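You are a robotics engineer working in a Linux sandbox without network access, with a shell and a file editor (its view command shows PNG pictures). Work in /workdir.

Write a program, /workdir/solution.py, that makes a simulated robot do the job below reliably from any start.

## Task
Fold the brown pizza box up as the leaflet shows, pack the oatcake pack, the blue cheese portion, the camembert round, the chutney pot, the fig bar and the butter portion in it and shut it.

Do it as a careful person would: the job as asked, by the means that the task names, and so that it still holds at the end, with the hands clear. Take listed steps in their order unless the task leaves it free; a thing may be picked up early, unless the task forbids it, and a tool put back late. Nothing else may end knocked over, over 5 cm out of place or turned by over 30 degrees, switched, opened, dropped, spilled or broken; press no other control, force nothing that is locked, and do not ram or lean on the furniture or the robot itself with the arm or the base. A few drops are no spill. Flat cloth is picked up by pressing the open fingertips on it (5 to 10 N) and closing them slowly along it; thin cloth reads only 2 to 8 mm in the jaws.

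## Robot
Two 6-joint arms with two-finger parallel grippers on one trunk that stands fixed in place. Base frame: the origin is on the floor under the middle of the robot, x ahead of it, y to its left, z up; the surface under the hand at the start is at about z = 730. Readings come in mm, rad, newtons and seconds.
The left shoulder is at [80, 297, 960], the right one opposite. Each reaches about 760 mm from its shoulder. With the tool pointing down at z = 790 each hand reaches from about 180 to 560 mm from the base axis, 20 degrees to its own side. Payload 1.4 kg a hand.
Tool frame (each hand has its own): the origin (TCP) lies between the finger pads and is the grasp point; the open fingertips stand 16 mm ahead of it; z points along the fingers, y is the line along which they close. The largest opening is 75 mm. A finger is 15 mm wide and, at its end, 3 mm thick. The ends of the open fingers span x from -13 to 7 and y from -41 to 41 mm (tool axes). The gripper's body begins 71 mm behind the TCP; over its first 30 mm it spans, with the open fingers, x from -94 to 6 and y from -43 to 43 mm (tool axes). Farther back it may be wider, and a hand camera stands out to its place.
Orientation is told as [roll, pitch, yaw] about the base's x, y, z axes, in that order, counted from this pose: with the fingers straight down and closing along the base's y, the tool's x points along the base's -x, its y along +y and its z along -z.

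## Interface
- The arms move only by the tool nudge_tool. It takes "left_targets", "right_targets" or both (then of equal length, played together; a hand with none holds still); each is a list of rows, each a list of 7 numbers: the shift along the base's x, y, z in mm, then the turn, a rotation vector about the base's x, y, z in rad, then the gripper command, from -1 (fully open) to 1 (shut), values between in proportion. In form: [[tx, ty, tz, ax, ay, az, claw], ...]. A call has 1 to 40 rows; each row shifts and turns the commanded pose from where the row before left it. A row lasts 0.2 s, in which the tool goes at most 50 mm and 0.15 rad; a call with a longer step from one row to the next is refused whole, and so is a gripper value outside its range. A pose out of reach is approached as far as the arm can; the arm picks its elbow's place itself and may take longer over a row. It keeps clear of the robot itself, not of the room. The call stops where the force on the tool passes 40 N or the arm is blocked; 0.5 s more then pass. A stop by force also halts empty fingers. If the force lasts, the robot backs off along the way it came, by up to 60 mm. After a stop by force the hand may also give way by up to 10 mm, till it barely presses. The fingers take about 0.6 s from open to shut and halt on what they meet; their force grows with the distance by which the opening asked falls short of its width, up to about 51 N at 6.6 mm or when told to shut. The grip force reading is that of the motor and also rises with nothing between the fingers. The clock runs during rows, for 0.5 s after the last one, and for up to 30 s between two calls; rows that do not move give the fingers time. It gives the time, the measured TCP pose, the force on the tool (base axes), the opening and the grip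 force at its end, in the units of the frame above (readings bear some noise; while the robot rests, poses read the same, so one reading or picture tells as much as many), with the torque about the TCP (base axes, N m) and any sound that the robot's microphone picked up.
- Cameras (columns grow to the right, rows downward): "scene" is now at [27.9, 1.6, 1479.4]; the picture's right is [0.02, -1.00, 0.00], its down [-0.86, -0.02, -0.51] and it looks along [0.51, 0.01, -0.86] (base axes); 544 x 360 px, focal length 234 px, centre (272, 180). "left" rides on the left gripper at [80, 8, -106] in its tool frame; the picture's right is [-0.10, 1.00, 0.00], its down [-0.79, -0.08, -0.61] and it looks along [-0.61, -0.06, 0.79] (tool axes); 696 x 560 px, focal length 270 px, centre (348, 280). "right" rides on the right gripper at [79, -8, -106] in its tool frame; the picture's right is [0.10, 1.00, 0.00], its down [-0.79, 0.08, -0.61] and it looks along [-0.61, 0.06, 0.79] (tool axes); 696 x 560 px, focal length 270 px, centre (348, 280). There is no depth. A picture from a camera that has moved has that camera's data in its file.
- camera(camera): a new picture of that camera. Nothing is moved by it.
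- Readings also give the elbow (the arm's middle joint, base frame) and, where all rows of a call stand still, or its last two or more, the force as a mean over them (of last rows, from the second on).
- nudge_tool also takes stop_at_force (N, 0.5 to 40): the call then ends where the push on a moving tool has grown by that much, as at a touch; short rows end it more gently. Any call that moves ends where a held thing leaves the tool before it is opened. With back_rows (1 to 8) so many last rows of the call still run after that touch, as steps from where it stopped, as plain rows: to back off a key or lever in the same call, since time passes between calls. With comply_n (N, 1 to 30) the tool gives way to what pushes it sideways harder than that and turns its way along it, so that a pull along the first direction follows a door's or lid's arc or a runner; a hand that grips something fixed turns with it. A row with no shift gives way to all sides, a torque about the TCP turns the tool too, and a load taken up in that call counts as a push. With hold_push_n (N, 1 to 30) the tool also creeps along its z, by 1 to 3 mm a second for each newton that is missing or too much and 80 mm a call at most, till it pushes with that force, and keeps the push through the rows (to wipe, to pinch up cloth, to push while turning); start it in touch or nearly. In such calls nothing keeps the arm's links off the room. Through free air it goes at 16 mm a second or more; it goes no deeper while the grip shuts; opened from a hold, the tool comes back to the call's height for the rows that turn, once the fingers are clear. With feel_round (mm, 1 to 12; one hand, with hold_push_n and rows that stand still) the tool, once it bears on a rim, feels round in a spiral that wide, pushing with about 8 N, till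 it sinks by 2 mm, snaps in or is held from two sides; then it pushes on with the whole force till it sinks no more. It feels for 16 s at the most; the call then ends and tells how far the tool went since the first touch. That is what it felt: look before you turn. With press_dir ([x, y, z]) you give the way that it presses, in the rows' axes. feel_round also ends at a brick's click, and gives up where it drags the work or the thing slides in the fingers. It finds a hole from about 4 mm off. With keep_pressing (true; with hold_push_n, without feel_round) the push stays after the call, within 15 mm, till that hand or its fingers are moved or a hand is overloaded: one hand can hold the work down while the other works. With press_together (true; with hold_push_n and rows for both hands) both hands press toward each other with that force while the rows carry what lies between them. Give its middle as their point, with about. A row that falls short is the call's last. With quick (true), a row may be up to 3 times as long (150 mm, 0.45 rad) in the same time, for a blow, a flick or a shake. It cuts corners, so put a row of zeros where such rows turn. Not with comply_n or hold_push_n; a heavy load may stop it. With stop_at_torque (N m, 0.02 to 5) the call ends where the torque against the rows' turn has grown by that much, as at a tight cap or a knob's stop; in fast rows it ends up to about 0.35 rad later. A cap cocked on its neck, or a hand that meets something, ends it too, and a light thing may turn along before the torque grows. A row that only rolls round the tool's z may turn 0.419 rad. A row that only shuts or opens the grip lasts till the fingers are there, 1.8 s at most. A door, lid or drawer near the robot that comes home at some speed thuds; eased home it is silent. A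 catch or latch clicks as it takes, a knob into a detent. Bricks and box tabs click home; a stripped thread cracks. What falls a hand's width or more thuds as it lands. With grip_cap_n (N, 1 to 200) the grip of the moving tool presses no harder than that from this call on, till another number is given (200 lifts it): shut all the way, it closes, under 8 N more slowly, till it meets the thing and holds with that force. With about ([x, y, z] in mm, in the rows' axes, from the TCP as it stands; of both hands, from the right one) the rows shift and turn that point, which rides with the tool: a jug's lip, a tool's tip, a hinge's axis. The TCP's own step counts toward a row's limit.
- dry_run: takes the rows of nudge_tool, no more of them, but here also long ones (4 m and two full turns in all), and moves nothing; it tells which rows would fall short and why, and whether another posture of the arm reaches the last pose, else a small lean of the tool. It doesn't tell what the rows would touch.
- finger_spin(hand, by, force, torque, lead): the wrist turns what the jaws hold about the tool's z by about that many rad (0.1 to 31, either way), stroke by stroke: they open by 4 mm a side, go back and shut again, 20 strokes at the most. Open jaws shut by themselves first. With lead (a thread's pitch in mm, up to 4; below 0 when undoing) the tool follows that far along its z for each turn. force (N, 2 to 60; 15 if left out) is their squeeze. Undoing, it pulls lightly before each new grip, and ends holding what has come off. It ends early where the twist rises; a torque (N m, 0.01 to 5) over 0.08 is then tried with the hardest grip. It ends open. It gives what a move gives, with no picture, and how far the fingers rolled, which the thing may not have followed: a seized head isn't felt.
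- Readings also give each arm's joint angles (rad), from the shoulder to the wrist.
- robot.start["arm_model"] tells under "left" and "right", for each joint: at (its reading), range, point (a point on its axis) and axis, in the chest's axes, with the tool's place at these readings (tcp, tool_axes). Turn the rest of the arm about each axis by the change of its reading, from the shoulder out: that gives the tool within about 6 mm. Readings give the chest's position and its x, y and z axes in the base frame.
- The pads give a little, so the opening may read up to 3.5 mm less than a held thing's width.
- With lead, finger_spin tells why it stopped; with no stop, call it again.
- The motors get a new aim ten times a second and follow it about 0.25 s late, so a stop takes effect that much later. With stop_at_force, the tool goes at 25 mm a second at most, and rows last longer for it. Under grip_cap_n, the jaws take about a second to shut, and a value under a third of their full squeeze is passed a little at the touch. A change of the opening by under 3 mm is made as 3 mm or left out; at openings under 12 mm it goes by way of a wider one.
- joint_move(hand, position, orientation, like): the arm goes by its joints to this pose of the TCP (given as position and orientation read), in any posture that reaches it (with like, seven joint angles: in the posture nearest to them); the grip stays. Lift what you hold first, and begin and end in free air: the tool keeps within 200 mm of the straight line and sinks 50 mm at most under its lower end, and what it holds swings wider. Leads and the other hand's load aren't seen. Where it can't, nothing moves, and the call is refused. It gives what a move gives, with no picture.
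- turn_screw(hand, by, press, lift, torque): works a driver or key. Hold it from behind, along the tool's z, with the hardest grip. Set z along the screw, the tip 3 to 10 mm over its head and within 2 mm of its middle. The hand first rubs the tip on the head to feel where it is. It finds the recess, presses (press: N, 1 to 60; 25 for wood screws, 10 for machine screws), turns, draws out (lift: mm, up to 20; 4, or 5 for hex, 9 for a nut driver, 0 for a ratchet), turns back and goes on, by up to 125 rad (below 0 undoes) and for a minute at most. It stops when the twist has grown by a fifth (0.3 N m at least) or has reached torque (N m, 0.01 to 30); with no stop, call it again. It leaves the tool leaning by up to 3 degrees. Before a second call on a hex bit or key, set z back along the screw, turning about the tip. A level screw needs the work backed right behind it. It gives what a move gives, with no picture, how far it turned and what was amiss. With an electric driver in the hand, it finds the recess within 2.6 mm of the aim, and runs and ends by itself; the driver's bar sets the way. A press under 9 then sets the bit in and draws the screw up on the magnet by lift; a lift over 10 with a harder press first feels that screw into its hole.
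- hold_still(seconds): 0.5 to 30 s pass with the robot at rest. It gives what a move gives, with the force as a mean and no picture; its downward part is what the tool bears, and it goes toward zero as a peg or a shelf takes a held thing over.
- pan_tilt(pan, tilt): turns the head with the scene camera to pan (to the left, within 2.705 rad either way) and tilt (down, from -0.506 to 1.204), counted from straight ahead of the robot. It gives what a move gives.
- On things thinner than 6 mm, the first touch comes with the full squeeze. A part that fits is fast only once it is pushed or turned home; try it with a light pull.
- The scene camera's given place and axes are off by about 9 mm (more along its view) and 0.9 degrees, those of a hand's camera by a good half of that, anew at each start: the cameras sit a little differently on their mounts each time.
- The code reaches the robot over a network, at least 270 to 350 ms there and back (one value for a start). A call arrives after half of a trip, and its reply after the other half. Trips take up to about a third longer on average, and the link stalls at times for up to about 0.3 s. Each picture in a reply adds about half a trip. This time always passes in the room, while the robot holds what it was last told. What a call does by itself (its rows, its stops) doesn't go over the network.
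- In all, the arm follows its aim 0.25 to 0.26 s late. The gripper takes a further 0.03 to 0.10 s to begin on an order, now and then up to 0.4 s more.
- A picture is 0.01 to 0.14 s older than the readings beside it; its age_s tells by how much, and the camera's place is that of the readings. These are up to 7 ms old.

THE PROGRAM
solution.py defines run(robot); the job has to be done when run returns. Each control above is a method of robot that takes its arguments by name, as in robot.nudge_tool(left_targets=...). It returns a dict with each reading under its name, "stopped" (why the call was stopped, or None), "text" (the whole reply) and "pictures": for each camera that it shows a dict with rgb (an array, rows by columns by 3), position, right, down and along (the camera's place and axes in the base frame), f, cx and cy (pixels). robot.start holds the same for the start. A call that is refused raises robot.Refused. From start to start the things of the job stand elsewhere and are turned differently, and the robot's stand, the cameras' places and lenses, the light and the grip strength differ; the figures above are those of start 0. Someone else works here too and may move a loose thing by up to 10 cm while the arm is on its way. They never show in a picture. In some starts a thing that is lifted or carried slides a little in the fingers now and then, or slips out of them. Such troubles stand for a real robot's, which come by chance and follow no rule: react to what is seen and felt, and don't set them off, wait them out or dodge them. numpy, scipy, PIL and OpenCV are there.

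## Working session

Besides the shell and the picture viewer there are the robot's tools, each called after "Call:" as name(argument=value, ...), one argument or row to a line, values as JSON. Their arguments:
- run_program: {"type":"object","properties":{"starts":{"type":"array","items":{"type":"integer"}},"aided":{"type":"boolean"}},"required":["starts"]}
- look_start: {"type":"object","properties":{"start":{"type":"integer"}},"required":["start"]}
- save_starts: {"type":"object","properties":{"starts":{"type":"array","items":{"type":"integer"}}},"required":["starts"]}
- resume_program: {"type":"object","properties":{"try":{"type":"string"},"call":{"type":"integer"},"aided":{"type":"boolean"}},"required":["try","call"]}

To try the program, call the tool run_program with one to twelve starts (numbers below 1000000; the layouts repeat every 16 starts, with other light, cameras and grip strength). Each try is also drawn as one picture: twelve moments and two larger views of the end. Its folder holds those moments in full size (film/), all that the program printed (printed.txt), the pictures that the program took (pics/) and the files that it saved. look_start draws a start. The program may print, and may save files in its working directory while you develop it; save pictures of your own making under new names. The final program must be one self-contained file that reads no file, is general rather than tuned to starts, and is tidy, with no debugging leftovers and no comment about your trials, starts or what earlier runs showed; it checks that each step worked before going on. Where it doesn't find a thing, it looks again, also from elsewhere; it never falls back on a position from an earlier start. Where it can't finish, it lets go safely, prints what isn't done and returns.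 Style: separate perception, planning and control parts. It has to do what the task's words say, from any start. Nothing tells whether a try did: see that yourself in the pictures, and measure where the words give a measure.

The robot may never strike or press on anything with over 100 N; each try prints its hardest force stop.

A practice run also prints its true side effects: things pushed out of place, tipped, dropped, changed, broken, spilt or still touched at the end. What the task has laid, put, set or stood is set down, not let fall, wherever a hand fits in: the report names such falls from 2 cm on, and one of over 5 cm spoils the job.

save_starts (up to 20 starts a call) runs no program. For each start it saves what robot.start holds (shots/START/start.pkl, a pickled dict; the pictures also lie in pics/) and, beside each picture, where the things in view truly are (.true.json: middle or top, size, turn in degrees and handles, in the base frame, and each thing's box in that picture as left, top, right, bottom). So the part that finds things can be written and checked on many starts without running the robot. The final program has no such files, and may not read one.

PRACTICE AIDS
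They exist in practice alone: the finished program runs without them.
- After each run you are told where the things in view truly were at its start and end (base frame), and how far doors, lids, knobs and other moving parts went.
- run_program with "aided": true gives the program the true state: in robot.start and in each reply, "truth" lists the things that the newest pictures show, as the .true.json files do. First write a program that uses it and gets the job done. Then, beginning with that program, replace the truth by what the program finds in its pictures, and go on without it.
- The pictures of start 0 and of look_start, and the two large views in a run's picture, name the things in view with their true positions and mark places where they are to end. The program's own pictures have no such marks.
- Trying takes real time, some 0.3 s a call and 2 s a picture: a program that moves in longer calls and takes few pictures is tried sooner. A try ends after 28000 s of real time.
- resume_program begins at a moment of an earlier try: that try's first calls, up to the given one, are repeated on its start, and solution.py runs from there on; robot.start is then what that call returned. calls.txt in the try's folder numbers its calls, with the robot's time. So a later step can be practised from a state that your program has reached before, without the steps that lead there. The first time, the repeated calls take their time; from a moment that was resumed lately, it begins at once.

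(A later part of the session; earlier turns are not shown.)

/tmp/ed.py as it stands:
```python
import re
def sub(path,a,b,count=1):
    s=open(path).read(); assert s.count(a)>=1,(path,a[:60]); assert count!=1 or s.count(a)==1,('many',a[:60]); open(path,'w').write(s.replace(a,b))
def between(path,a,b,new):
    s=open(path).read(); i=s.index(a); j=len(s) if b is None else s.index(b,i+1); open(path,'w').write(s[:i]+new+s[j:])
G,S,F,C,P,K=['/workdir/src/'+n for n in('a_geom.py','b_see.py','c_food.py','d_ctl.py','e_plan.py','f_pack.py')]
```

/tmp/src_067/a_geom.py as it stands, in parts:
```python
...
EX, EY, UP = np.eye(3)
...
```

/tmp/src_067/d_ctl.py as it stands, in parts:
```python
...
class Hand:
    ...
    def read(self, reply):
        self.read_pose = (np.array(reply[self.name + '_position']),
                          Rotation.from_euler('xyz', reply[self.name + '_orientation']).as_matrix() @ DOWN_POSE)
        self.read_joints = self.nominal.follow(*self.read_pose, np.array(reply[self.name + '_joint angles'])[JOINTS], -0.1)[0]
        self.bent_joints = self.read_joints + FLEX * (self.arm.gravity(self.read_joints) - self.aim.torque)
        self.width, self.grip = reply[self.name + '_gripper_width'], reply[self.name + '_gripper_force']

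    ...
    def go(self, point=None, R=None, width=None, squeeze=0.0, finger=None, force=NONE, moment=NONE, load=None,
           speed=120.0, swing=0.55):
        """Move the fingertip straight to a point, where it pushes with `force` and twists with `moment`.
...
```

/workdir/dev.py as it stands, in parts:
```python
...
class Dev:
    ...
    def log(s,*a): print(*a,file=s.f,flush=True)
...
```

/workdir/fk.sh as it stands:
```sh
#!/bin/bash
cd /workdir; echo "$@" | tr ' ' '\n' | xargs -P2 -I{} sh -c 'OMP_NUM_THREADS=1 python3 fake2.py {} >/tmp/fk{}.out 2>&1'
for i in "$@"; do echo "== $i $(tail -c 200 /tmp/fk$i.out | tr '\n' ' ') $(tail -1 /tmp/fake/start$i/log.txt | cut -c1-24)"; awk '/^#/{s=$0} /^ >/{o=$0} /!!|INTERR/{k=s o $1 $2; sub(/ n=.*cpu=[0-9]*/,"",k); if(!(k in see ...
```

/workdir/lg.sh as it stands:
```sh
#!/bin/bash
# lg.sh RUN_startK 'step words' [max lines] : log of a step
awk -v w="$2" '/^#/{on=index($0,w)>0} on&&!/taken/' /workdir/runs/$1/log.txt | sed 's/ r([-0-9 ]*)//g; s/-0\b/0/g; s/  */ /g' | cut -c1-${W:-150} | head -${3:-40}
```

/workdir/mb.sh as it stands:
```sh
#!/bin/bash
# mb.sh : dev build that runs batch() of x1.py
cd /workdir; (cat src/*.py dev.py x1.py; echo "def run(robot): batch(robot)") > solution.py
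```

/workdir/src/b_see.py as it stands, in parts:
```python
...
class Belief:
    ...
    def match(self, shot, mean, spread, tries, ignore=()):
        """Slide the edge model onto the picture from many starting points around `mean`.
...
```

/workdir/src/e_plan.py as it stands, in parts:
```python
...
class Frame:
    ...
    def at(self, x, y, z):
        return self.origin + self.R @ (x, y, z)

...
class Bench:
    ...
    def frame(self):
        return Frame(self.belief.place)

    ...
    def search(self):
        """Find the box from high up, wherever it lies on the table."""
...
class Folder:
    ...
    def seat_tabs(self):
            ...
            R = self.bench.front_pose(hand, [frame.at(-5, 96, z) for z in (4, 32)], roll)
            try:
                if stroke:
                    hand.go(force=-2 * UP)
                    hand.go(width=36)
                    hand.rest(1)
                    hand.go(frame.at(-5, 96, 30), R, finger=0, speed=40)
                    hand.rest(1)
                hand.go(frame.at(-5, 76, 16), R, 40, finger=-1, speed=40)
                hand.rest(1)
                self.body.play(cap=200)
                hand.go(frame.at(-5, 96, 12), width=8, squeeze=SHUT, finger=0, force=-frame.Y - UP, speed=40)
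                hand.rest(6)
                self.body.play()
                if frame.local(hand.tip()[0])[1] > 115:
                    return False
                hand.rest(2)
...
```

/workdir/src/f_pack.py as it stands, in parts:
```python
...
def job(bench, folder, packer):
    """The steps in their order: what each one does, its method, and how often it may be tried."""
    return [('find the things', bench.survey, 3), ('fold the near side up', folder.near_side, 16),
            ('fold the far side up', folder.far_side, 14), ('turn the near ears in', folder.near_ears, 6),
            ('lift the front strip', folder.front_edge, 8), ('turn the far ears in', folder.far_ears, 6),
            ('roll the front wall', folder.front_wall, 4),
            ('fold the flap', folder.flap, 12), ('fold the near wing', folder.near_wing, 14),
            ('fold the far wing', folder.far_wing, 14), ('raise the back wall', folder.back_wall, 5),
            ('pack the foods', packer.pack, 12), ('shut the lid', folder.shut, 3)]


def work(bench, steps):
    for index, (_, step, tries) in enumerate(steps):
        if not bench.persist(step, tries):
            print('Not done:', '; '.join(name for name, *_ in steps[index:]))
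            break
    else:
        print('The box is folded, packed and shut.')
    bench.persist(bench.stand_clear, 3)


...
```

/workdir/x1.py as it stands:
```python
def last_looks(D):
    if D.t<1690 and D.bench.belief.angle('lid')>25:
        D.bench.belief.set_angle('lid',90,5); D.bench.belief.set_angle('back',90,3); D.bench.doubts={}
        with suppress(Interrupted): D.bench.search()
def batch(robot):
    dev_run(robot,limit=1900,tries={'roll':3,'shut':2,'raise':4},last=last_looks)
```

Call:
resume_program(
  try="067_start153",
  call=228,
  aided=true,
)

```text
start 153: the program ran to its end; ended at 698 s after 49 calls; force stops 4, the hardest at 40 N; side effects: none; picture: runs/069_start153/film.png
truly, at the start (base frame, mm): brown pizza box middle [461.0, -306.0, 731.0], turned 179.0 degrees; oatcake pack middle [402.0, 14.0, 743.0], turned -9.0 degrees; brown pizza box inside top [461.0, -308.0, 733.0], turned 179.0 degrees; blue cheese portion middle [477.0, 2.0, 742.0], turned -9.0 degrees; camembert round middle [415.0, 98.0, 743.0], turned -9.0 degrees; chutney pot middle [490.0, 86.0, 743.0], turned -9.0 degrees; fig bar middle [429.0, 182.0, 742.0], turned -9.0 degrees; butter portion middle [504.0, 170.0, 742.0], turned -9.0 degrees; brown pizza box right front ear middle [346.0, -178.0, 731.0], turned to -0.0 degrees (shut 90.0, open 0.0); brown pizza box inner wall middle [465.0, -127.0, 731.0], turned to 0.0 degrees (shut 90.0, open 0.0); brown pizza box wall top middle [465.0, -154.0, 731.0], turned to -0.0 degrees (shut 90.0, open 0.0); brown pizza box front wall middle [464.0, -182.0, 731.0], turned to -0.0 degrees (shut 90.0, open 0.0); brown pizza box right side middle [342.0, -303.0, 731.0], turned to 0.0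 degrees (shut 90.0, open 0.0); steel tray middle [453.0, 92.0, 736.0], turned -9.0 degrees; brown pizza box left front ear middle [583.0, -184.0, 731.0], turned to -0.0 degrees (shut 90.0, open 0.0); brown pizza box right back ear middle [339.0, -426.0, 731.0], turned to 0.0 degrees (shut 90.0, open 0.0)
truly, at the end (base frame, mm): brown pizza box middle [450.0, -187.0, 732.0], turned 174.0 degrees; oatcake pack middle [402.0, 14.0, 743.0], turned -9.0 degrees; brown pizza box inside top [450.0, -189.0, 733.0], turned 174.0 degrees; blue cheese portion middle [477.0, 2.0, 742.0], turned -9.0 degrees; camembert round middle [415.0, 98.0, 743.0], turned -9.0 degrees; chutney pot middle [490.0, 86.0, 743.0], turned -9.0 degrees; fig bar middle [429.0, 182.0, 742.0], turned -9.0 degrees; butter portion middle [504.0, 170.0, 742.0], turned -9.0 degrees; brown pizza box lid flap middle [411.0, -541.0, 732.0], turned to 0.0 degrees (shut 90.0, open 0.0); brown pizza box right lid wing middle [315.0, -419.0, 732.0], turned to 0.4 degrees (shut 90.0, open 0.0); brown pizza box lid middle [423.0, -428.0, 731.0], turned to 0.2 degrees (shut 90.0, open 0.0); brown pizza box right back ear middle [373.0, -278.0, 756.0], turned to 83.9 degrees (shut 90.0, open 0.0); brown pizza box left lid wing middle [531.0, -443.0, 732.0], turned to 0.1 degrees (shut 90.0, open 0.0); brown pizza box back wall middle [436.0, -310.0, 732.0], turned to -0.2 degrees (shut 90.0, open 0.0); steel tray middle [453.0, 92.0, 736.0], turned -9.0 degrees; brown pizza box left back ear middle [506.0, -292.0, 757.0], turned to 84.0 degrees (shut 90.0, open 0.0)
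truly, parts that move: brown pizza box right front ear turns from 90 (shut) to 0 (open) degrees: -0 at the start, -5.4 to 151 on the way, 89.6 at the end; brown pizza box inner wall turns from 90 (shut) to 0 (open) degrees: 0 at the start, -0.1 to 111.6 on the way, 95.2 at the end; brown pizza box wall top turns from 90 (shut) to 0 (open) degrees: -0 at the start, -0.1 to 98.2 on the way, 83.9 at the end; brown pizza box front wall turns from 90 (shut) to 0 (open) degrees: -0 at the start, -2.1 to 90.6 on the way, 89.4 at the end; brown pizza box right side turns from 90 (shut) to 0 (open) degrees: 0 at the start, 0 to 138.2 on the way, 90.4 at the end; brown pizza box left front ear turns from 90 (shut) to 0 (open) degrees: -0 at the start, -28.8 to 149.6 on the way, 89.6 at the end; brown pizza box right back ear turns from 90 (shut) to 0 (open) degrees: 0 at the start, -5.6 to 150.5 on the way, 83.9 at the end; brown pizza box back wall turns from 90 (shut) to 0 (open) degrees: -0 at the start, -0.2 to 0.4 on the way, -0.2 at the end
The box is folded, packed and shut.
```

```bash
cd /workdir; W=150 ./lg.sh 069_start153 "front wall" 200 | sed -n 18,64p
```

```text
 243 624s L(-5 172 11) e(0 2 3) f(0 -4 -2) w0 g44 | front=4 rim=15 inner=28 [405 -286 0]
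 244 625s L(-1 151 29) e(4 8 7) f(1 -8 1) w0 g43 | front=26 rim=17 inner=26 [405 -286 0]
 245 627s L(-2 114 64) e(3 -12 28) f(0 -4 -1) w0 g44 | front=72 rim=14 inner=22 [405 -286 0]
 246 628s L(-1 92 63) e(4 -10 23) f(0 -5 -4) w0 g44 | front=90 rim=17 inner=24 [405 -286 0]
 247 630s L(-3 135 43) e(2 0 1) f(0 0 -2) w0 g44 | front=50 rim=11 inner=21 [405 -286 0]
 248 631s L(-4 163 40) e(1 1 -6) f(0 1 0) w0 g44 | front=44 [405 -286 0]
 249 633s L(-7 167 57) e(-2 1 -7) f(0 2 2) w50 g0 | [405 -286 0]
 250 635s L(-5 126 71) e(0 -2 5) f(0 -2 -1) w50 g0 | front=61 [405 -286 0]
 251 637s L(-6 90 76) e(-1 -6 10) f(0 -2 -1) w50 g0 | front=88 [405 -286 0]
 252 638s R(-93 -45 23) e(1 2 1) f(0 5 -2) w2 g57 | rim=13 inner=23 [405 -283 0]
 253 641s L(-7 88 73) e(-2 -8 7) f(0 -1 -1) w50 g0 R(-92 -45 23) e(1 2 1) f(-1 2 -16) w2 g57 | front=90 rim=17 inner=29 [405 -184 0]
 254 642s R(-92 -45 23) e(1 2 1) f(-1 2 -16) w2 g57 | [405 -184 0]
 255 look4 r ok 0.73/30 (402 -188 0) err(-3 -4 0) NFE-5 | [405 -184 0]
 > fold_rim
 256 644s L(-8 76 75) e(-3 -4 5) f(1 -5 -2) w50 g0 | rim=20 inner=32 [405 -185 0]
 257 645s L(-7 73 70) e(-2 1 4) f(1 -8 -3) w53 g3 | rim=23 inner=39 [405 -185 0]
 258 647s L(-4 89 64) e(1 -2 2) f(0 -2 -2) w23 g1 | rim=16 inner=27 NFE=92 FFE=92 [406 -190 -1]
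 259 648s L(-3 87 62) e(2 -2 4) f(0 -5 -11) w23 g5 | rim=21 inner=31 [406 -190 -1]
 260 650s L(-2 81 53) e(3 -6 -1) f(-1 -4 -11) w34 g3 | rim=61 inner=39 [406 -190 -1]
 261 651s L(-3 79 42) e(2 -6 -6) f(-1 -1 -14) w29 g6 | rim=97 inner=33 [406 -190 -1]
 262 652s L(-4 75 27) e(1 -6 -11) f(-1 0 -10) w27 g4 | inner=52 NFE=90 [406 -190 -1]
 STOP 263 stopped in row 6 (left hand): the held thing left the tool; the commanded pose is now the measured one
 263 655s L(-3 75 17) e(2 -3 -5) f(-1 -1 -6) w22 g6 | inner=63 FFE=90 [406 -190 -1]
 264 657s L(-5 74 16) e(0 -4 -6) f(-1 0 -4) w22 g7 R(-95 -50 23) e(0 0 1) f(0 3 -19) w2 g57 | [406 -190 -1]
 > seat_tabs
 265 659s L(-5 63 29) e(0 -13 13) f(0 2 0) w40 g1 | front=86 rim=84 inner=48 [406 -190 -1]
 266 662s L(-7 88 28) e(-2 -8 16) f(1 -1 -5) w15 g58 | front=90 inner=77 [406 -190 -1]
 267 665s L(-7 87 26) e(-2 -9 20) f(1 -1 -25) w16 g16 | [406 -190 -1]
 268 669s L(-1 67 25) e(4 -9 9) f(0 2 -1) w39 g0 | front=86 rim=76 inner=64 [406 -190 -1]
 269 672s L(-4 91 24) e(1 -5 12) f(0 -1 -3) w8 g57 | front=90 rim=68 inner=112 [406 -190 -1]
 EXTRA 270 heard click, click
 270 675s L(-4 91 4) e(1 -5 -2) f(0 0 -17) w9 g9 | rim=85 inner=96 [406 -190 -1]
 271 678s L(-1 96 66) e(4 0 -10) f(-2 2 8) w36 g0 | [406 -190 -1]
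 > regain left
 272 679s | [406 -190 -1]
 273 684s L(-106 557 200) e(-2 0 0) f(0 0 3) w36 g0 | [406 -189 -1]
 274 688s R(-93 -50 76) e(2 0 0) f(0 0 2) w40 g0 | [450 -187 -6]
 > free_hands
 > withdraw right
 275 692s R(-95 -64 113) e(-3 -2 -1) f(0 0 3) w75 g0 | [450 -187 -6]
 > regain right
 276 693s | [450 -187 -6]
 277 698s R(-130 -391 200) e(-3 0 0) f(0 0 1) w75 g0 | [450 -187 -6]
```

```bash
cd /workdir; for k in 142 143 145 146 147 148 149 150 152; do awk -v k=$k '/^#/{s=$0; sub(/ n=.*/,"",s)} /^ >/{o=$2" "$3" "$4} /STOP/&&!/held thing/{print k,s,o,substr($0,1,70)} /INTERR|REJECT|REFUSED/{print k,s,o,substr($0,1,100)}' runs/067_start$k/log.txt; done | sed 's/  */ /g; s/stopped in row//; s/the force on the tool.*/force/' | cut -c1-150 | head -70
```

```text
142 # fold the near side up lift near side STOP 30  14 (right hand): force
142 # fold the near side up lift near side INTERRUPTED lift  14 (right hand): force
142 # pack the foods stow fig bar INTERRUPTED shoot  6 (left hand): the held thing left the tool; ['shoot:1031', 'wai
143 # fold the far side up bend_over far side STOP 86  9 (right hand): force
143 # fold the far side up bend_over far side INTERRUPTED bend_over  9 (right hand): force
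143 # fold the far wing lift far wing STOP 276  14 (right hand): force
143 # fold the far wing lift far wing INTERRUPTED lift  14 (right hand): force
143 # fold the far wing roll_up far wing STOP 300  11 (right hand): the arm was blocked; the co
143 # fold the far wing roll_up far wing INTERRUPTED roll_up  11 (right hand): the arm was blocked; the com ['roll_up:1438', 
143 # pack the foods TESTDROP INTERRUPTED stow test drop ['stow:2086', 'set_down:2281']
145 # pack the foods take butter left INTERRUPTED take food not where expected ['take:2042', 'sight:2030']
146 # fold the far side up lift far side STOP 62  11 (right hand): force
146 # fold the far side up lift far side INTERRUPTED lift  11 (right hand): force
146 # fold the far wing lift far wing STOP 278  14 (right hand): the arm was blocked (hand o
146 # fold the far wing lift far wing INTERRUPTED lift  14 (right hand): the arm was blocked (hand on ['lift:1422', 'play:
146 # fold the far wing lift far wing STOP 294  14 (right hand): the arm was blocked (hand o
146 # fold the far wing lift far wing INTERRUPTED lift  14 (right hand): the arm was blocked (hand on ['lift:1422', 'play:
146 # pack the foods take fig bar INTERRUPTED take food not where expected ['take:2042', 'sight:2030']
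146 # pack the foods take fig bar INTERRUPTED take food not where expected ['take:2042', 'sight:2030']
147 # roll the front wall seat_tabs STOP 193  9 (left hand): force
147 # fold the far wing lift far wing STOP 268  14 (right hand): force
147 # fold the far wing lift far wing INTERRUPTED lift  14 (right hand): force
147 # fold the far wing lift far wing STOP 282  14 (right hand): the arm was blocked (hand o
147 # fold the far wing lift far wing INTERRUPTED lift  14 (right hand): the arm was blocked (hand on ['lift:1422', 'play:
147 # pack the foods TESTDROP INTERRUPTED stow test drop ['stow:2086', 'set_down:2281']
147 # pack the foods take oatcake left INTERRUPTED take food not where expected ['take:2042', 'sight:2030']
148 # fold the far side up lift far side STOP 81  14 (right hand): the arm was blocked (hand on
148 # fold the far side up lift far side INTERRUPTED lift  14 (right hand): the arm was blocked (hand on ['lift:1422', 'play:
148 # fold the far wing roll_up far wing STOP 378  11 (right hand): the arm was blocked (hand o
148 # fold the far wing roll_up far wing INTERRUPTED roll_up  11 (right hand): the arm was blocked (hand on ['roll_up:1438', 
148 # pack the foods take oatcake right INTERRUPTED take missed the food ['take:2059']
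148 # pack the foods take oatcake right INTERRUPTED take missed the food ['take:2059']
149 # turn the far ears in turn_ear far front 160 look28 r REJECT 0.55/11 (405 -246 1) err(-4 -0 0) FBE+13 | [409 -246 1]
149 # turn the far ears in turn_ear far front 162 look29 r REJECT 0.50/15 (404 -246 1) err(-5 -0 0) FBE+13 | [409 -246 1]
149 # turn the far ears in search INTERRUPTED box not where expected ['far_ears:1591', 'ears:1580', 'confirm:1229']
149 # roll the front wall seat_tabs STOP 222  9 (left hand): force
149 # fold the far wing roll_up far wing STOP 312  11 (right hand): the arm was blocked; the co
149 # fold the far wing roll_up far wing INTERRUPTED roll_up  11 (right hand): the arm was blocked; the com ['roll_up:1438', 
150 # fold the far wing roll_up far wing STOP 294  11 (right hand): the arm was blocked (hand o
150 # fold the far wing roll_up far wing INTERRUPTED roll_up  11 (right hand): the arm was blocked (hand on ['roll_up:1438', 
150 # fold the far wing roll_up far wing STOP 311  7 (right hand): force
150 # fold the far wing roll_up far wing INTERRUPTED roll_up  7 (right hand): force
152 # fold the far wing lift far wing STOP 268  14 (right hand): the arm was blocked (hand o
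152 # fold the far wing lift far wing INTERRUPTED lift  14 (right hand): the arm was blocked (hand on ['lift:1422', 'play:
152 # fold the far wing lift far wing STOP 277  14 (right hand): the arm was blocked (hand o
152 # fold the far wing lift far wing INTERRUPTED lift  14 (right hand): the arm was blocked (hand on ['lift:1422', 'play:
152 # fold the far wing lift far wing STOP 286  14 (right hand): the arm was blocked (hand o
152 # fold the far wing lift far wing INTERRUPTED lift  14 (right hand): the arm was blocked (hand on ['lift:1422', 'play:
152 # pack the foods take chutney left INTERRUPTED take missed the food ['take:2059']
```

```bash
cd /workdir; for k in 142 143 145 146 147 148 149 150 152; do echo "$k $(grep -h ' = ' runs/067_start$k/log.txt | grep -v 'wing\|lid\|tuck\|shut\|band' | sed 's/ = //; s/ over.*//; s/(true /\//; s/)//; s/ \//\//; s/near side /n/; s/far side /f/; s/inner /i/; s/flap /p/' | paste -sd' ')"; done; for k in 142 143 145 146 147 148 149 150 152; do tail -1 runs/067_start$k/log.txt | cut -c1-260; done
```

```text
142 n-0/0 n-0/0 n9/10 n22/15 n25/26 n25/26 n81/83 f-0/0 f8/8 f11/11 f11/11 f15/16 f39/37 f90/88 i0/0 i5/6 i16/18 p0/0 p11/13 p26/28 p79/78
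143 n0/0 n0/0 n14/15 n19/19 n19/19 n30/30 n80/81 f0/0 f9/11 f31/31 f40/40 f89/88 i0/0 i4/7 i13/17 p-0/0 p15/13 p32/33 p80/78
145 n0/0 n18/10 n31/31 n84/87 f-0/0 f6/7 f6/7 f16/14 f16/14 f38/35 f88/87 i0/0 i5/3 i13/15 p0/0 p11/11 p29/27 p80/78
146 n0/0 n0/0 n10/10 n23/25 n82/83 f-0/0 f-1/0 f-1/0 f6/6 f29/26 f90/88 i0/0 i5/7 i13/18 p0/0 p11/12 p34/33 p79/78
147 n-0/0 n8/10 n22/24 n33/35 n78/82 f0/0 f7/7 f29/25 f90/88 i0/1 i5/6 i14/16 p0/0 p-3/12 p30/28 p80/78
148 n-0/0 n-0/0 n-1/0 n4/5 n4/12 n5/12 n24/24 n81/83 f0/0 f7/9 f12/13 f12/13 f37/35 f89/88 i0/0 i5/6 i13/17 p0/0 p13/13 p32/34 p82/78
149 n-0/0 n0/0 n10/11 n21/22 n33/35 n80/82 f0/0 f10/9 f34/31 f88/88 i0/0 i5/7 i14/18 p0/0 p12/13 p36/35 p79/78
150 n0/0 n0/0 n12/10 n26/26 n82/83 f-0/0 f5/6 f25/24 f26/24 f89/88 i0/0 i5/5 i15/17 p0/0 p8/12 p32/32 p80/78
152 n-0/0 n-0/0 n15/11 n23/23 n82/83 f-0/0 f3/6 f26/26 f87/88 i0/0 i2/6 i11/14 p0/0 p13/10 p30/32 p81/78
# END n=478 t=1258 base=0 front=89 rim=85 inner=94 back=89 lid=93 flap=87 NS=90 NFE=90 NBE=90 NW=90 FS=90 FFE=90 FBE=90 FW=88
# END n=473 t=1242 base=0 front=89 rim=86 inner=93 back=88 lid=94 flap=86 NS=90 NFE=90 NBE=90 NW=90 FS=90 FFE=90 FBE=90 FW=89
# END n=467 t=1255 base=0 front=90 rim=82 inner=97 back=88 lid=94 flap=86 NS=90 NFE=90 NBE=89 NW=89 FS=90 FFE=90 FBE=89 FW=88
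# END n=489 t=1265 base=0 front=90 rim=83 inner=96 back=88 lid=94 flap=86 NS=90 NFE=90 NBE=90 NW=89 FS=90 FFE=90 FBE=89 FW=88
# END n=466 t=1226 base=0 front=89 rim=85 inner=94 back=88 lid=94 flap=85 NS=90 NFE=90 NBE=89 NW=89 FS=90 FFE=90 FBE=89 FW=90
# END n=573 t=1493 base=0 front=90 rim=81 inner=98 back=87 lid=92 flap=88 NS=90 NFE=90 NBE=89 NW=88 FS=89 FFE=90 FBE=90 FW=90
# END n=477 t=1217 base=0 front=89 rim=88 inner=91 back=87 lid=92 flap=88 NS=90 NFE=90 NBE=89 NW=89 FS=90 FFE=90 FBE=89 FW=88
# END n=491 t=1280 base=0 front=90 rim=83 inner=96 back=88 lid=94 flap=86 NS=90 NFE=90 NBE=89 NW=90 FS=90 FFE=90 FBE=89 FW=90
# END n=457 t=1202 base=0 front=90 rim=82 inner=97 back=89 lid=93 flap=87 NS=90 NFE=90 NBE=90 NW=90 FS=90 FFE=90 FBE=90 FW=88
```

```bash
cd /workdir; show(){ W=140 ./lg.sh 067_start$1 "pack" 400 | grep -B$3 -A1 "$2" | grep -v "^ [0-9]* [0-9]*s |" ; }; show 148 "missed the food" 9; echo; show 152 "missed the food" 9; echo; show 146 "not where" 5; show 145 "not where" 5;  show 147 "not where" 5
```

```text
 blue ch 0.78 at(522 167 108) err(-6 1 0)
 > take oatcake right L1 p25
 426 1121s L(-170 466 202) e(1 4 2) f(0 0 -3) w60 g0 | back=24 [458 -98 -1]
 427 1126s R(-6 247 95) e(1 5 23) f(1 1 -3) w75 g0 | [458 -98 -1]
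 oatcake 0.82 at(446 138 109) err(-9 -4 1)
 430 1130s R(-15 236 42) e(-2 0 5) f(1 1 -1) w75 g0 | [458 -98 -1]
 431 1134s R(-11 243 23) e(2 7 14) f(1 0 -1) w36 g0 | [458 -98 -1]
 INTERRUPTED take missed the food ['take:2059']
 > free_hands
--
 blue ch 0.78 at(522 167 108) err(-6 1 0)
 > take oatcake right L1 p25
 443 1169s L(-169 464 202) e(0 3 2) f(0 0 -3) w60 g0 | [458 -98 -1]
 444 1174s R(7 277 97) e(6 10 25) f(5 5 -9) w75 g0 | [458 -98 -1]
 oatcake 0.82 at(453 164 108) err(-11 -5 2)
 447 1177s R(-8 258 30) e(-3 -3 -9) f(0 0 2) w75 g0 | [458 -98 -1]
 448 1179s R(-7 260 36) e(-1 -1 -3) f(-1 -1 3) w75 g0 | [458 -98 -1]
 449 1183s R(-2 266 20) e(3 5 9) f(1 1 -1) w30 g0 | [458 -98 -1]
 INTERRUPTED take missed the food ['take:2059']
 > free_hands

 butter 0.85 at(360 166 55) err(-5 -1 1)
 > take chutney left L1 p25
 333 902s L(-9 326 67) e(-5 3 -5) f(0 0 0) w75 g0 | lid=2 [419 -88 -1]
 chutney 0.77 at(409 236 0) err(-5 0 0)
 336 905s L(-6 326 34) e(-2 2 -1) f(1 0 -2) w61 g0 | [419 -88 -1]
 337 906s L(-5 326 34) e(-2 2 -1) f(1 0 -2) w61 g0 | [419 -88 -1]
 338 908s L(-6 326 33) e(-2 2 -2) f(0 0 -1) w61 g0 | [419 -88 -1]
 339 912s L(5 321 17) e(9 -3 10) f(2 0 -5) w25 g0 | [419 -88 -1]
 INTERRUPTED take missed the food ['take:2059']
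 > free_hands

 chutney 0.71 at(550 277 0) err(-8 8 0)
 > take fig bar left L1 p50
 347 922s L(69 441 66) e(-3 3 -6) f(0 0 0) w75 g0 | lid=2 [453 -94 0]
 fig bar 0.00 at() err()
 INTERRUPTED take food not where expected ['take:2042', 'sight:2030']
 > free_hands
--
 397 1033s L(57 26 75) e(3 -4 -1) f(-2 2 3) w53 g0 | [457 -96 0]
 > take fig bar left L1 p25
 398 1037s L(11 447 67) e(-6 2 -5) f(1 0 0) w75 g0 | [457 -96 0]
 fig bar 0.00 at() err()
 INTERRUPTED take food not where expected ['take:2042', 'sight:2030']
 > free_hands
 > take butter left L1 p41
 393 1044s R(-146 -364 199) e(-5 0 -1) f(0 0 2) w50 g0 | [423 -201 -1]
 394 1048s L(99 196 71) e(-3 1 -1) f(0 0 0) w75 g0 | [423 -201 -1]
 butter 0.00 at() err()
 INTERRUPTED take food not where expected ['take:2042', 'sight:2030']
 > free_hands
 383 1001s L(6 -41 73) e(2 -2 -3) f(-1 1 3) w52 g0 | [420 -87 -1]
 > take oatcake left L1 p15
 384 1006s L(-94 270 70) e(-1 1 -2) f(0 -1 -3) w74 g0 | [420 -87 -1]
 oatcake 0.00 at() err()
 INTERRUPTED take food not where expected ['take:2042', 'sight:2030']
 > free_hands
```

```bash
cd /workdir; for d in runs/06[2347]_start*; do awk -v d=${d#runs/} '/^#/{s=$0; sub(/ t=.*/,"",s)} /> search/&&s!~/find/&&s!~/shut/{print d,s}' $d/log.txt; done | sed 's/_start/ /' | paste -sd';' | cut -c1-1500; python3 - <<'E'
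import re,glob
for d in sorted(glob.glob('/workdir/runs/06[2347]_start*')):
    prev=None;step='';op=''
    for l in open(d+'/log.txt'):
        if l.startswith('#'): step=l[2:22]
        if l.startswith(' >'): op=l[3:22].strip()
        m=re.search(r'\[(-?\d+) (-?\d+) (-?\d+)',l)
        if m:
            p=tuple(map(int,m.groups()))
            if prev and max(abs(p[0]-prev[0]),abs(p[1]-prev[1]))>25 and not re.match('drag|grip_side|bend_over|sweep|seat_tabs|regain|hold_front',op): print(d[-12:],step,op,prev,p,l[:60].strip())
            prev=p
E
```

```text
062 104 # fold the near wing n=215;062 106 # fold the flap n=178;062 106 # fold the flap n=178;062 106 # fold the flap n=186;062 106 # fold the flap n=186;062 106 # fold the near wing n=229;062 109 # pack the foods n=380;062 109 # pack the foods n=426;062 109 # pack the foods n=436;062 109 # pack the foods n=446;062 109 # pack the foods n=456;062 109 # pack the foods n=466;062 109 # pack the foods n=476;062 109 # pack the foods n=486;062 109 # pack the foods n=496;062 98 # pack the foods n=361;063 114 # pack the foods n=315;063 117 # lift the front strip n=108;063 121 # turn the far ears in n=131;064 129 # pack the foods n=273;064 130 # pack the foods n=421;064 130 # pack the foods n=421;064 130 # pack the foods n=431;064 130 # pack the foods n=431;064 130 # pack the foods n=442;064 130 # pack the foods n=442;064 130 # pack the foods n=453;064 130 # pack the foods n=453;064 130 # pack the foods n=464;064 130 # pack the foods n=464;064 130 # pack the foods n=475;064 130 # pack the foods n=475;064 130 # pack the foods n=486;064 130 # pack the foods n=486;064 130 # pack the foods n=497;064 130 # pack the foods n=497;064 130 # pack the foods n=508;064 130 # pack the foods n=508;064 133 # pack the foods n=319;064 141 #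 pack the foods n=324;064 141 # pack the foods n=400;064 141 # pack the foods n=400;064 141 # pack the foods n=411;064 141 # pack the foods n=411;064 141 # pack the foods n=422;064 141 # pack the foods n=422;064 141 # pack the foods n=433;064 141 # pack the foods n=4
062_start101 pack the foods n=276 take butter  left L (424, -90, -1) (417, -43, -1) 314 878s L(-72 378 72) e(-0 -2 -0) r(-0 -0 0) f(0 0 -0) w7
062_start105 shut the lid n=386 t tuck_flap (448, -148, -5) (444, -118, -9) 403 1095s R(-30 -60 27) e(-20 -19 -28) r(-6 4 -1) f(-3 4 -
062_start109 pack the foods n=323 take chutney left L (424, -88, 0) (450, -10, -7) 354 977s L(49 203 68) e(-8 -1 -4) r(-0 1 -0) f(-0 1 3) w75
062_start109 pack the foods n=323 take camembe left L (447, -21, -7) (467, 44, -13) 377 1025s L(48 287 62) e(-8 6 -10) r(1 2 0) f(0 -0 3) w75
062_start109 pack the foods n=380 stow fig bar left L (465, 42, -11) (611, 186, -2) 404 1086s L(36 41 39) e(-16 8 -33) r(0 6 1) f(3 -1 -1) w58
/062_start97 fold the far side up withdraw right (391, -292, 0) (364, -295, 1) 60 156s R(119 0 78) e(5 0 1) r(0 -1 0) f(-0 -0 0) w75 g0 |
/062_start97 pack the foods n=280 take fig bar left L (423, -194, -1) (439, -147, -2) 345 943s L(86 283 64) e(-6 8 -8) r(0 1 1) f(-1 -0 3) w75 g
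/062_start97 shut the lid n=357 t withdraw left (430, -189, -2) (299, 280, 1) 365 994s L(-156 559 196) e(-2 5 -4) r(1 0 0) f(1 -2 6) w9
/062_start97 shut the lid n=365 t withdraw left (300, 272, 4) (263, 552, -8) 370 1010s L(-156 555 202) e(-3 1 2) r(-0 -0 0) f(0 -0 2) w
/062_start98 pack the foods n=292 stow oatcake right (453, -95, -1) (449, -258, -14) 313 884s R(53 -43 63) e(-1 -4 -9) r(-0 1 -0) f(-1 0 4) w54
063_start122 shut the lid n=380 t back_stop (429, -186, -4) (458, -111, -4) 384 1112s L(-2 103 39) e(-2 0 1) r(0 -0 0) f(0 -2 -1) w0 g
```

```bash
cd /workdir; cat > /tmp/e3.py <<'E'
exec(open('/tmp/ed.py').read())
sub(P,"hand.go(frame.at(-5, 76, 16), R, 40, finger=-1, speed=40)","hand.go(frame.at(-5, 76, 16), R, 40, finger=-1, force=-2 * UP, speed=40)")
between(K,"    return [('find the things'","def work(","""    return [('find the things', bench.survey, 4),
            ('fold the near side up', folder.near_side, 24), ('fold the far side up', folder.far_side, 24),
            ('turn the near ears in', folder.near_ears, 8), ('lift the front strip', folder.front_edge, 12),
            ('turn the far ears in', folder.far_ears, 8), ('roll the front wall', folder.front_wall, 5),
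            ('fold the flap', folder.flap, 20), ('fold the near wing', folder.near_wing, 24),
            ('fold the far wing', folder.far_wing, 24), ('raise the back wall', folder.back_wall, 6),
            ('pack the foods', packer.pack, 16), ('shut the lid', folder.shut, 4)]


""")
E
python3 /tmp/e3.py; sed -i 's/limit=1900/limit=1600/; s/D.t<1690/D.t<1590/' x1.py; ./mb.sh; ./fk.sh 3 9
```

```text
== 3 The box is folded, packed and shut.  # END n=409 t=1042 base=
# pack the foods  > stow fig bar left L1 p15 (-51 -39)   INTERRUPTED stow fell ['stow:48']
== 9 The box is folded, packed and shut.  # END n=424 t=1079 base=
# pack the foods  > stow butter  left L1 p33 (0 33)   INTERRUPTED stow fell ['stow:48']
```

Call:
run_program(
  starts=[154,155,156,157,158,159,160,161,162,163,164,167],
  aided=true,
)

```text
start 154: the program ran to its end; ended at 1536 s after 576 calls; force stops 0; side effects: none; picture: runs/070_start154/film.png
truly, at the start (base frame, mm): brown pizza box middle [396.0, -283.0, 731.0], turned -178.0 degrees; oatcake pack middle [331.0, 125.0, 743.0], turned -109.0 degrees; brown pizza box inside top [396.0, -285.0, 733.0], turned -178.0 degrees; blue cheese portion middle [306.0, 53.0, 742.0], turned -109.0 degrees; camembert round middle [411.0, 98.0, 743.0], turned -109.0 degrees; chutney pot middle [387.0, 26.0, 743.0], turned -109.0 degrees; fig bar middle [492.0, 71.0, 742.0], turned -109.0 degrees; butter portion middle [467.0, -1.0, 742.0], turned -109.0 degrees; steel tray middle [399.0, 62.0, 736.0], turned -109.0 degrees; brown pizza box right side middle [278.0, -289.0, 731.0], turned to 0.0 degrees (shut 90.0, open 0.0); brown pizza box right front ear middle [272.0, -164.0, 731.0], turned to -0.0 degrees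 (shut 90.0, open 0.0); brown pizza box front wall middle [391.0, -160.0, 731.0], turned to -0.0 degrees (shut 90.0, open 0.0); brown pizza box wall top middle [390.0, -132.0, 731.0], turned to -0.0 degrees (shut 90.0, open 0.0); brown pizza box inner wall middle [388.0, -105.0, 731.0], turned to 0.0 degrees (shut 90.0, open 0.0); brown pizza box right back ear middle [283.0, -412.0, 731.0], turned to 0.0 degrees (shut 90.0, open 0.0); brown pizza box back wall middle [402.0, -407.0, 731.0], turned to -0.0 degrees (shut 90.0, open 0.0)
truly, at the end (base frame, mm): brown pizza box inside top [420.0, -195.0, 733.0], turned 179.0 degrees; brown pizza box lid middle [420.0, -200.0, 777.0], turned to 94.3 degrees (shut 90.0, open 0.0); brown pizza box right back ear middle [352.0, -288.0, 756.0], turned to 89.4 degrees (shut 90.0, open 0.0); brown pizza box back wall middle [419.0, -293.0, 756.0], turned to 87.5 degrees (shut 90.0, open 0.0); brown pizza box right lid wing middle [330.0, -196.0, 758.0], turned to 87.9 degrees (shut 90.0, open 0.0); brown pizza box right side middle [326.0, -191.0, 756.0], turned to 89.6 degrees (shut 90.0, open 0.0); brown pizza box wall top middle [422.0, -97.0, 781.0], turned to 80.9 degrees (shut 90.0, open 0.0); brown pizza box left side middle [515.0, -195.0, 756.0], turned to 89.6 degrees (shut 90.0, open 0.0); brown pizza box inner wall middle [422.0, -101.0, 757.0], turned to 98.2 degrees (shut 90.0, open 0.0); brown pizza box lid flap middle [422.0, -105.0, 754.0], turned to 85.5 degrees (shut 90.0, open 0.0); brown pizza box front wall middle [422.0, -94.0, 756.0], turned to 89.5 degrees (shut 90.0, open 0.0); steel tray middle [399.0, 62.0, 736.0], turned -109.0 degrees; pizza box leaflet middle [755.0, -327.0, 863.0], turned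 -90.0 degrees
truly, parts that move: brown pizza box right side turns from 90 (shut) to 0 (open) degrees: 0 at the start, -0.1 to 135.4 on the way, 89.6 at the end; brown pizza box right front ear turns from 90 (shut) to 0 (open) degrees: -0 at the start, -1.5 to 151.3 on the way, 89.6 at the end; brown pizza box front wall turns from 90 (shut) to 0 (open) degrees: -0 at the start, -1.6 to 90.8 on the way, 89.5 at the end; brown pizza box wall top turns from 90 (shut) to 0 (open) degrees: -0 at the start, -0.1 to 98.1 on the way, 80.9 at the end; brown pizza box inner wall turns from 90 (shut) to 0 (open) degrees: 0 at the start, -0.1 to 111.5 on the way, 98.2 at the end; brown pizza box right back ear turns from 90 (shut) to 0 (open) degrees: 0 at the start, -1.5 to 149.5 on the way, 89.4 at the end; brown pizza box back wall turns from 90 (shut) to 0 (open) degrees: -0 at the start, -1.4 to 90.5 on the way, 87.5 at the end; brown pizza box left side turns from 90 (shut) to 0 (open) degrees: 0 at the start, 0 to 144.2 on the way, 89.6 at the end
The box is folded, packed and shut.

start 155: the program ran to its end; ended at 1184 s after 439 calls; force stops 2, the hardest at 40 N; side effects: none; picture: runs/070_start155/film.png
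truly, at the start (base frame, mm): brown pizza box middle [405.0, -173.0, 731.0], turned 145.0 degrees; oatcake pack middle [357.0, 205.0, 743.0], turned -93.0 degrees; brown pizza box inside top [404.0, -175.0, 733.0], turned 145.0 degrees; blue cheese portion middle [353.0, 129.0, 742.0], turned -93.0 degrees; camembert round middle [442.0, 201.0, 743.0], turned -93.0 degrees; chutney pot middle [438.0, 125.0, 743.0], turned -93.0 degrees; fig bar middle [527.0, 196.0, 742.0], turned -93.0 degrees; butter portion middle [523.0, 120.0, 742.0], turned -93.0 degrees; steel tray middle [440.0, 163.0, 736.0], turned -93.0 degrees; brown pizza box right side middle [308.0, -106.0, 731.0], turned to 0.0 degrees (shut 90.0, open 0.0); brown pizza box right back ear middle [238.0, -207.0, 731.0], turned to 0.0 degrees (shut 90.0, open 0.0); brown pizza box right front ear middle [379.0, -3.0, 731.0], turned to 0.0 degrees (shut 90.0, open 0.0); brown pizza box back wall middle [335.0, -275.0, 731.0], turned to -0.0 degrees (shut 90.0, open 0.0); brown pizza box front wall middle [476.0, -72.0, 731.0], turned to -0.0 degrees (shut 90.0, open 0.0); brown pizza box wall top middle [492.0, -49.0, 731.0], turned to -0.0 degrees (shut 90.0, open 0.0); brown pizza box right lid wing middle [176.0, -313.0, 731.0], turned to 0.0 degrees (shut 90.0, open 0.0)
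truly, at the end (base frame, mm): brown pizza box middle [419.0, -85.0, 731.0], turned 178.0 degrees; brown pizza box inside top [419.0, -87.0, 733.0], turned 178.0 degrees; brown pizza box back wall middle [416.0, -185.0, 756.0], turned to 87.7 degrees (shut 90.0, open 0.0); brown pizza box right back ear middle [349.0, -179.0, 756.0], turned to 89.4 degrees (shut 90.0, open 0.0); brown pizza box lid middle [419.0, -92.0, 777.0], turned to 94.3 degrees (shut 90.0, open 0.0); brown pizza box right lid wing middle [329.0, -87.0, 758.0], turned to 89.7 degrees (shut 90.0, open 0.0); brown pizza box right side middle [325.0, -82.0, 756.0], turned to 89.6 degrees (shut 90.0, open 0.0); brown pizza box left lid wing middle [508.0, -92.0, 758.0], turned to 90.0 degrees (shut 90.0, open 0.0); steel tray middle [440.0, 163.0, 736.0], turned -93.0 degrees; brown pizza box left side middle [513.0, -88.0, 756.0], turned to 89.6 degrees (shut 90.0, open 0.0); brown pizza box wall top middle [422.0, 11.0, 781.0], turned to 82.6 degrees (shut 90.0, open 0.0); brown pizza box inner wall middle [422.0, 7.0, 757.0], turned to 96.5 degrees (shut 90.0, open 0.0); brown pizza box right front ear middle [357.0, 13.0, 756.0], turned to 89.6 degrees (shut 90.0, open 0.0); brown pizza box front wall middle [422.0, 14.0, 756.0], turned to 89.5 degrees (shut 90.0, open 0.0); pizza box leaflet middle [751.0, -244.0, 863.0], turned -98.0 degrees; red napkin middle [665.0, 298.0, 747.0], its own corners [[644.0, 402.0, 731.0], [571.0, 286.0, 735.0], [656.0, 154.0, 756.0], [767.0, 354.0, 731.0]], 35% lying open
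truly, parts that move: brown pizza box right side turns from 90 (shut) to 0 (open) degrees: 0 at the start, 0 to 139.4 on the way, 89.6 at the end; brown pizza box right back ear turns from 90 (shut) to 0 (open) degrees: 0 at the start, -7.3 to 150 on the way, 89.4 at the end; brown pizza box right front ear turns from 90 (shut) to 0 (open) degrees: 0 at the start, -7 to 150.8 on the way, 89.6 at the end; brown pizza box back wall turns from 90 (shut) to 0 (open) degrees: -0 at the start, -1.5 to 90.5 on the way, 87.7 at the end; brown pizza box front wall turns from 90 (shut) to 0 (open) degrees: -0 at the start, -1.2 to 90.7 on the way, 89.5 at the end; brown pizza box wall top turns from 90 (shut) to 0 (open) degrees: -0 at the start, -0.1 to 97.8 on the way, 82.6 at the end; brown pizza box right lid wing turns from 90 (shut) to 0 (open) degrees: 0 at the start, 0 to 152.5 on the way, 89.7 at the end; brown pizza box left back ear turns from 90 (shut) to 0 (open) degrees: 0 at the start, -28.8 to 149.7 on the way, 89.4 at the end
The box is folded, packed and shut.

start 156: the program ran to its end; ended at 1206 s after 468 calls; force stops 0; side effects: none; picture: runs/070_start156/film.png
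truly, at the start (base frame, mm): brown pizza box middle [507.0, -186.0, 731.0], turned -168.0 degrees; oatcake pack middle [484.0, 324.0, 743.0], turned -174.0 degrees; brown pizza box inside top [508.0, -188.0, 733.0], turned -168.0 degrees; blue cheese portion middle [409.0, 317.0, 742.0], turned -174.0 degrees; camembert round middle [493.0, 240.0, 743.0], turned -174.0 degrees; chutney pot middle [417.0, 232.0, 743.0], turned -174.0 degrees; fig bar middle [501.0, 155.0, 742.0], turned -174.0 degrees; butter portion middle [425.0, 148.0, 742.0], turned -174.0 degrees; brown pizza box right front ear middle [366.0, -88.0, 731.0], turned to -0.0 degrees (shut 90.0, open 0.0); brown pizza box inner wall middle [471.0, -11.0, 731.0], turned to 0.0 degrees (shut 90.0, open 0.0); brown pizza box wall top middle [476.0, -38.0, 731.0], turned to -0.0 degrees (shut 90.0, open 0.0); brown pizza box front wall middle [482.0, -65.0, 731.0], turned to -0.0 degrees (shut 90.0, open 0.0); brown pizza box right side middle [391.0, -211.0, 731.0], turned to 0.0 degrees (shut 90.0, open 0.0); steel tray middle [455.0, 236.0, 736.0], turned -174.0 degrees; brown pizza box left front ear middle [598.0, -39.0, 731.0], turned to -0.0 degrees (shut 90.0, open 0.0); brown pizza box right back ear middle [417.0, -331.0, 731.0], turned to 0.0 degrees (shut 90.0, open 0.0)
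truly, at the end (base frame, mm): brown pizza box middle [451.0, -75.0, 731.0], turned 179.0 degrees; brown pizza box inside top [451.0, -76.0, 733.0], turned 179.0 degrees; brown pizza box right back ear middle [383.0, -170.0, 756.0], turned to 89.4 degrees (shut 90.0, open 0.0); brown pizza box back wall middle [449.0, -175.0, 756.0], turned to 87.5 degrees (shut 90.0, open 0.0); steel tray middle [455.0, 236.0, 736.0], turned -174.0 degrees; brown pizza box lid middle [451.0, -82.0, 778.0], turned to 93.9 degrees (shut 90.0, open 0.0); brown pizza box right lid wing middle [361.0, -78.0, 759.0], turned to 89.4 degrees (shut 90.0, open 0.0); brown pizza box right side middle [357.0, -73.0, 756.0], turned to 89.8 degrees (shut 90.0, open 0.0); brown pizza box left side middle [545.0, -76.0, 756.0], turned to 89.5 degrees (shut 90.0, open 0.0); brown pizza box wall top middle [452.0, 21.0, 781.0], turned to 82.5 degrees (shut 90.0, open 0.0); brown pizza box lid flap middle [452.0, 13.0, 756.0], turned to 85.9 degrees (shut 90.0, open 0.0); brown pizza box inner wall middle [452.0, 18.0, 757.0], turned to 96.6 degrees (shut 90.0, open 0.0); brown pizza box front wall middle [452.0, 25.0, 756.0], turned to 89.5 degrees (shut 90.0, open 0.0)
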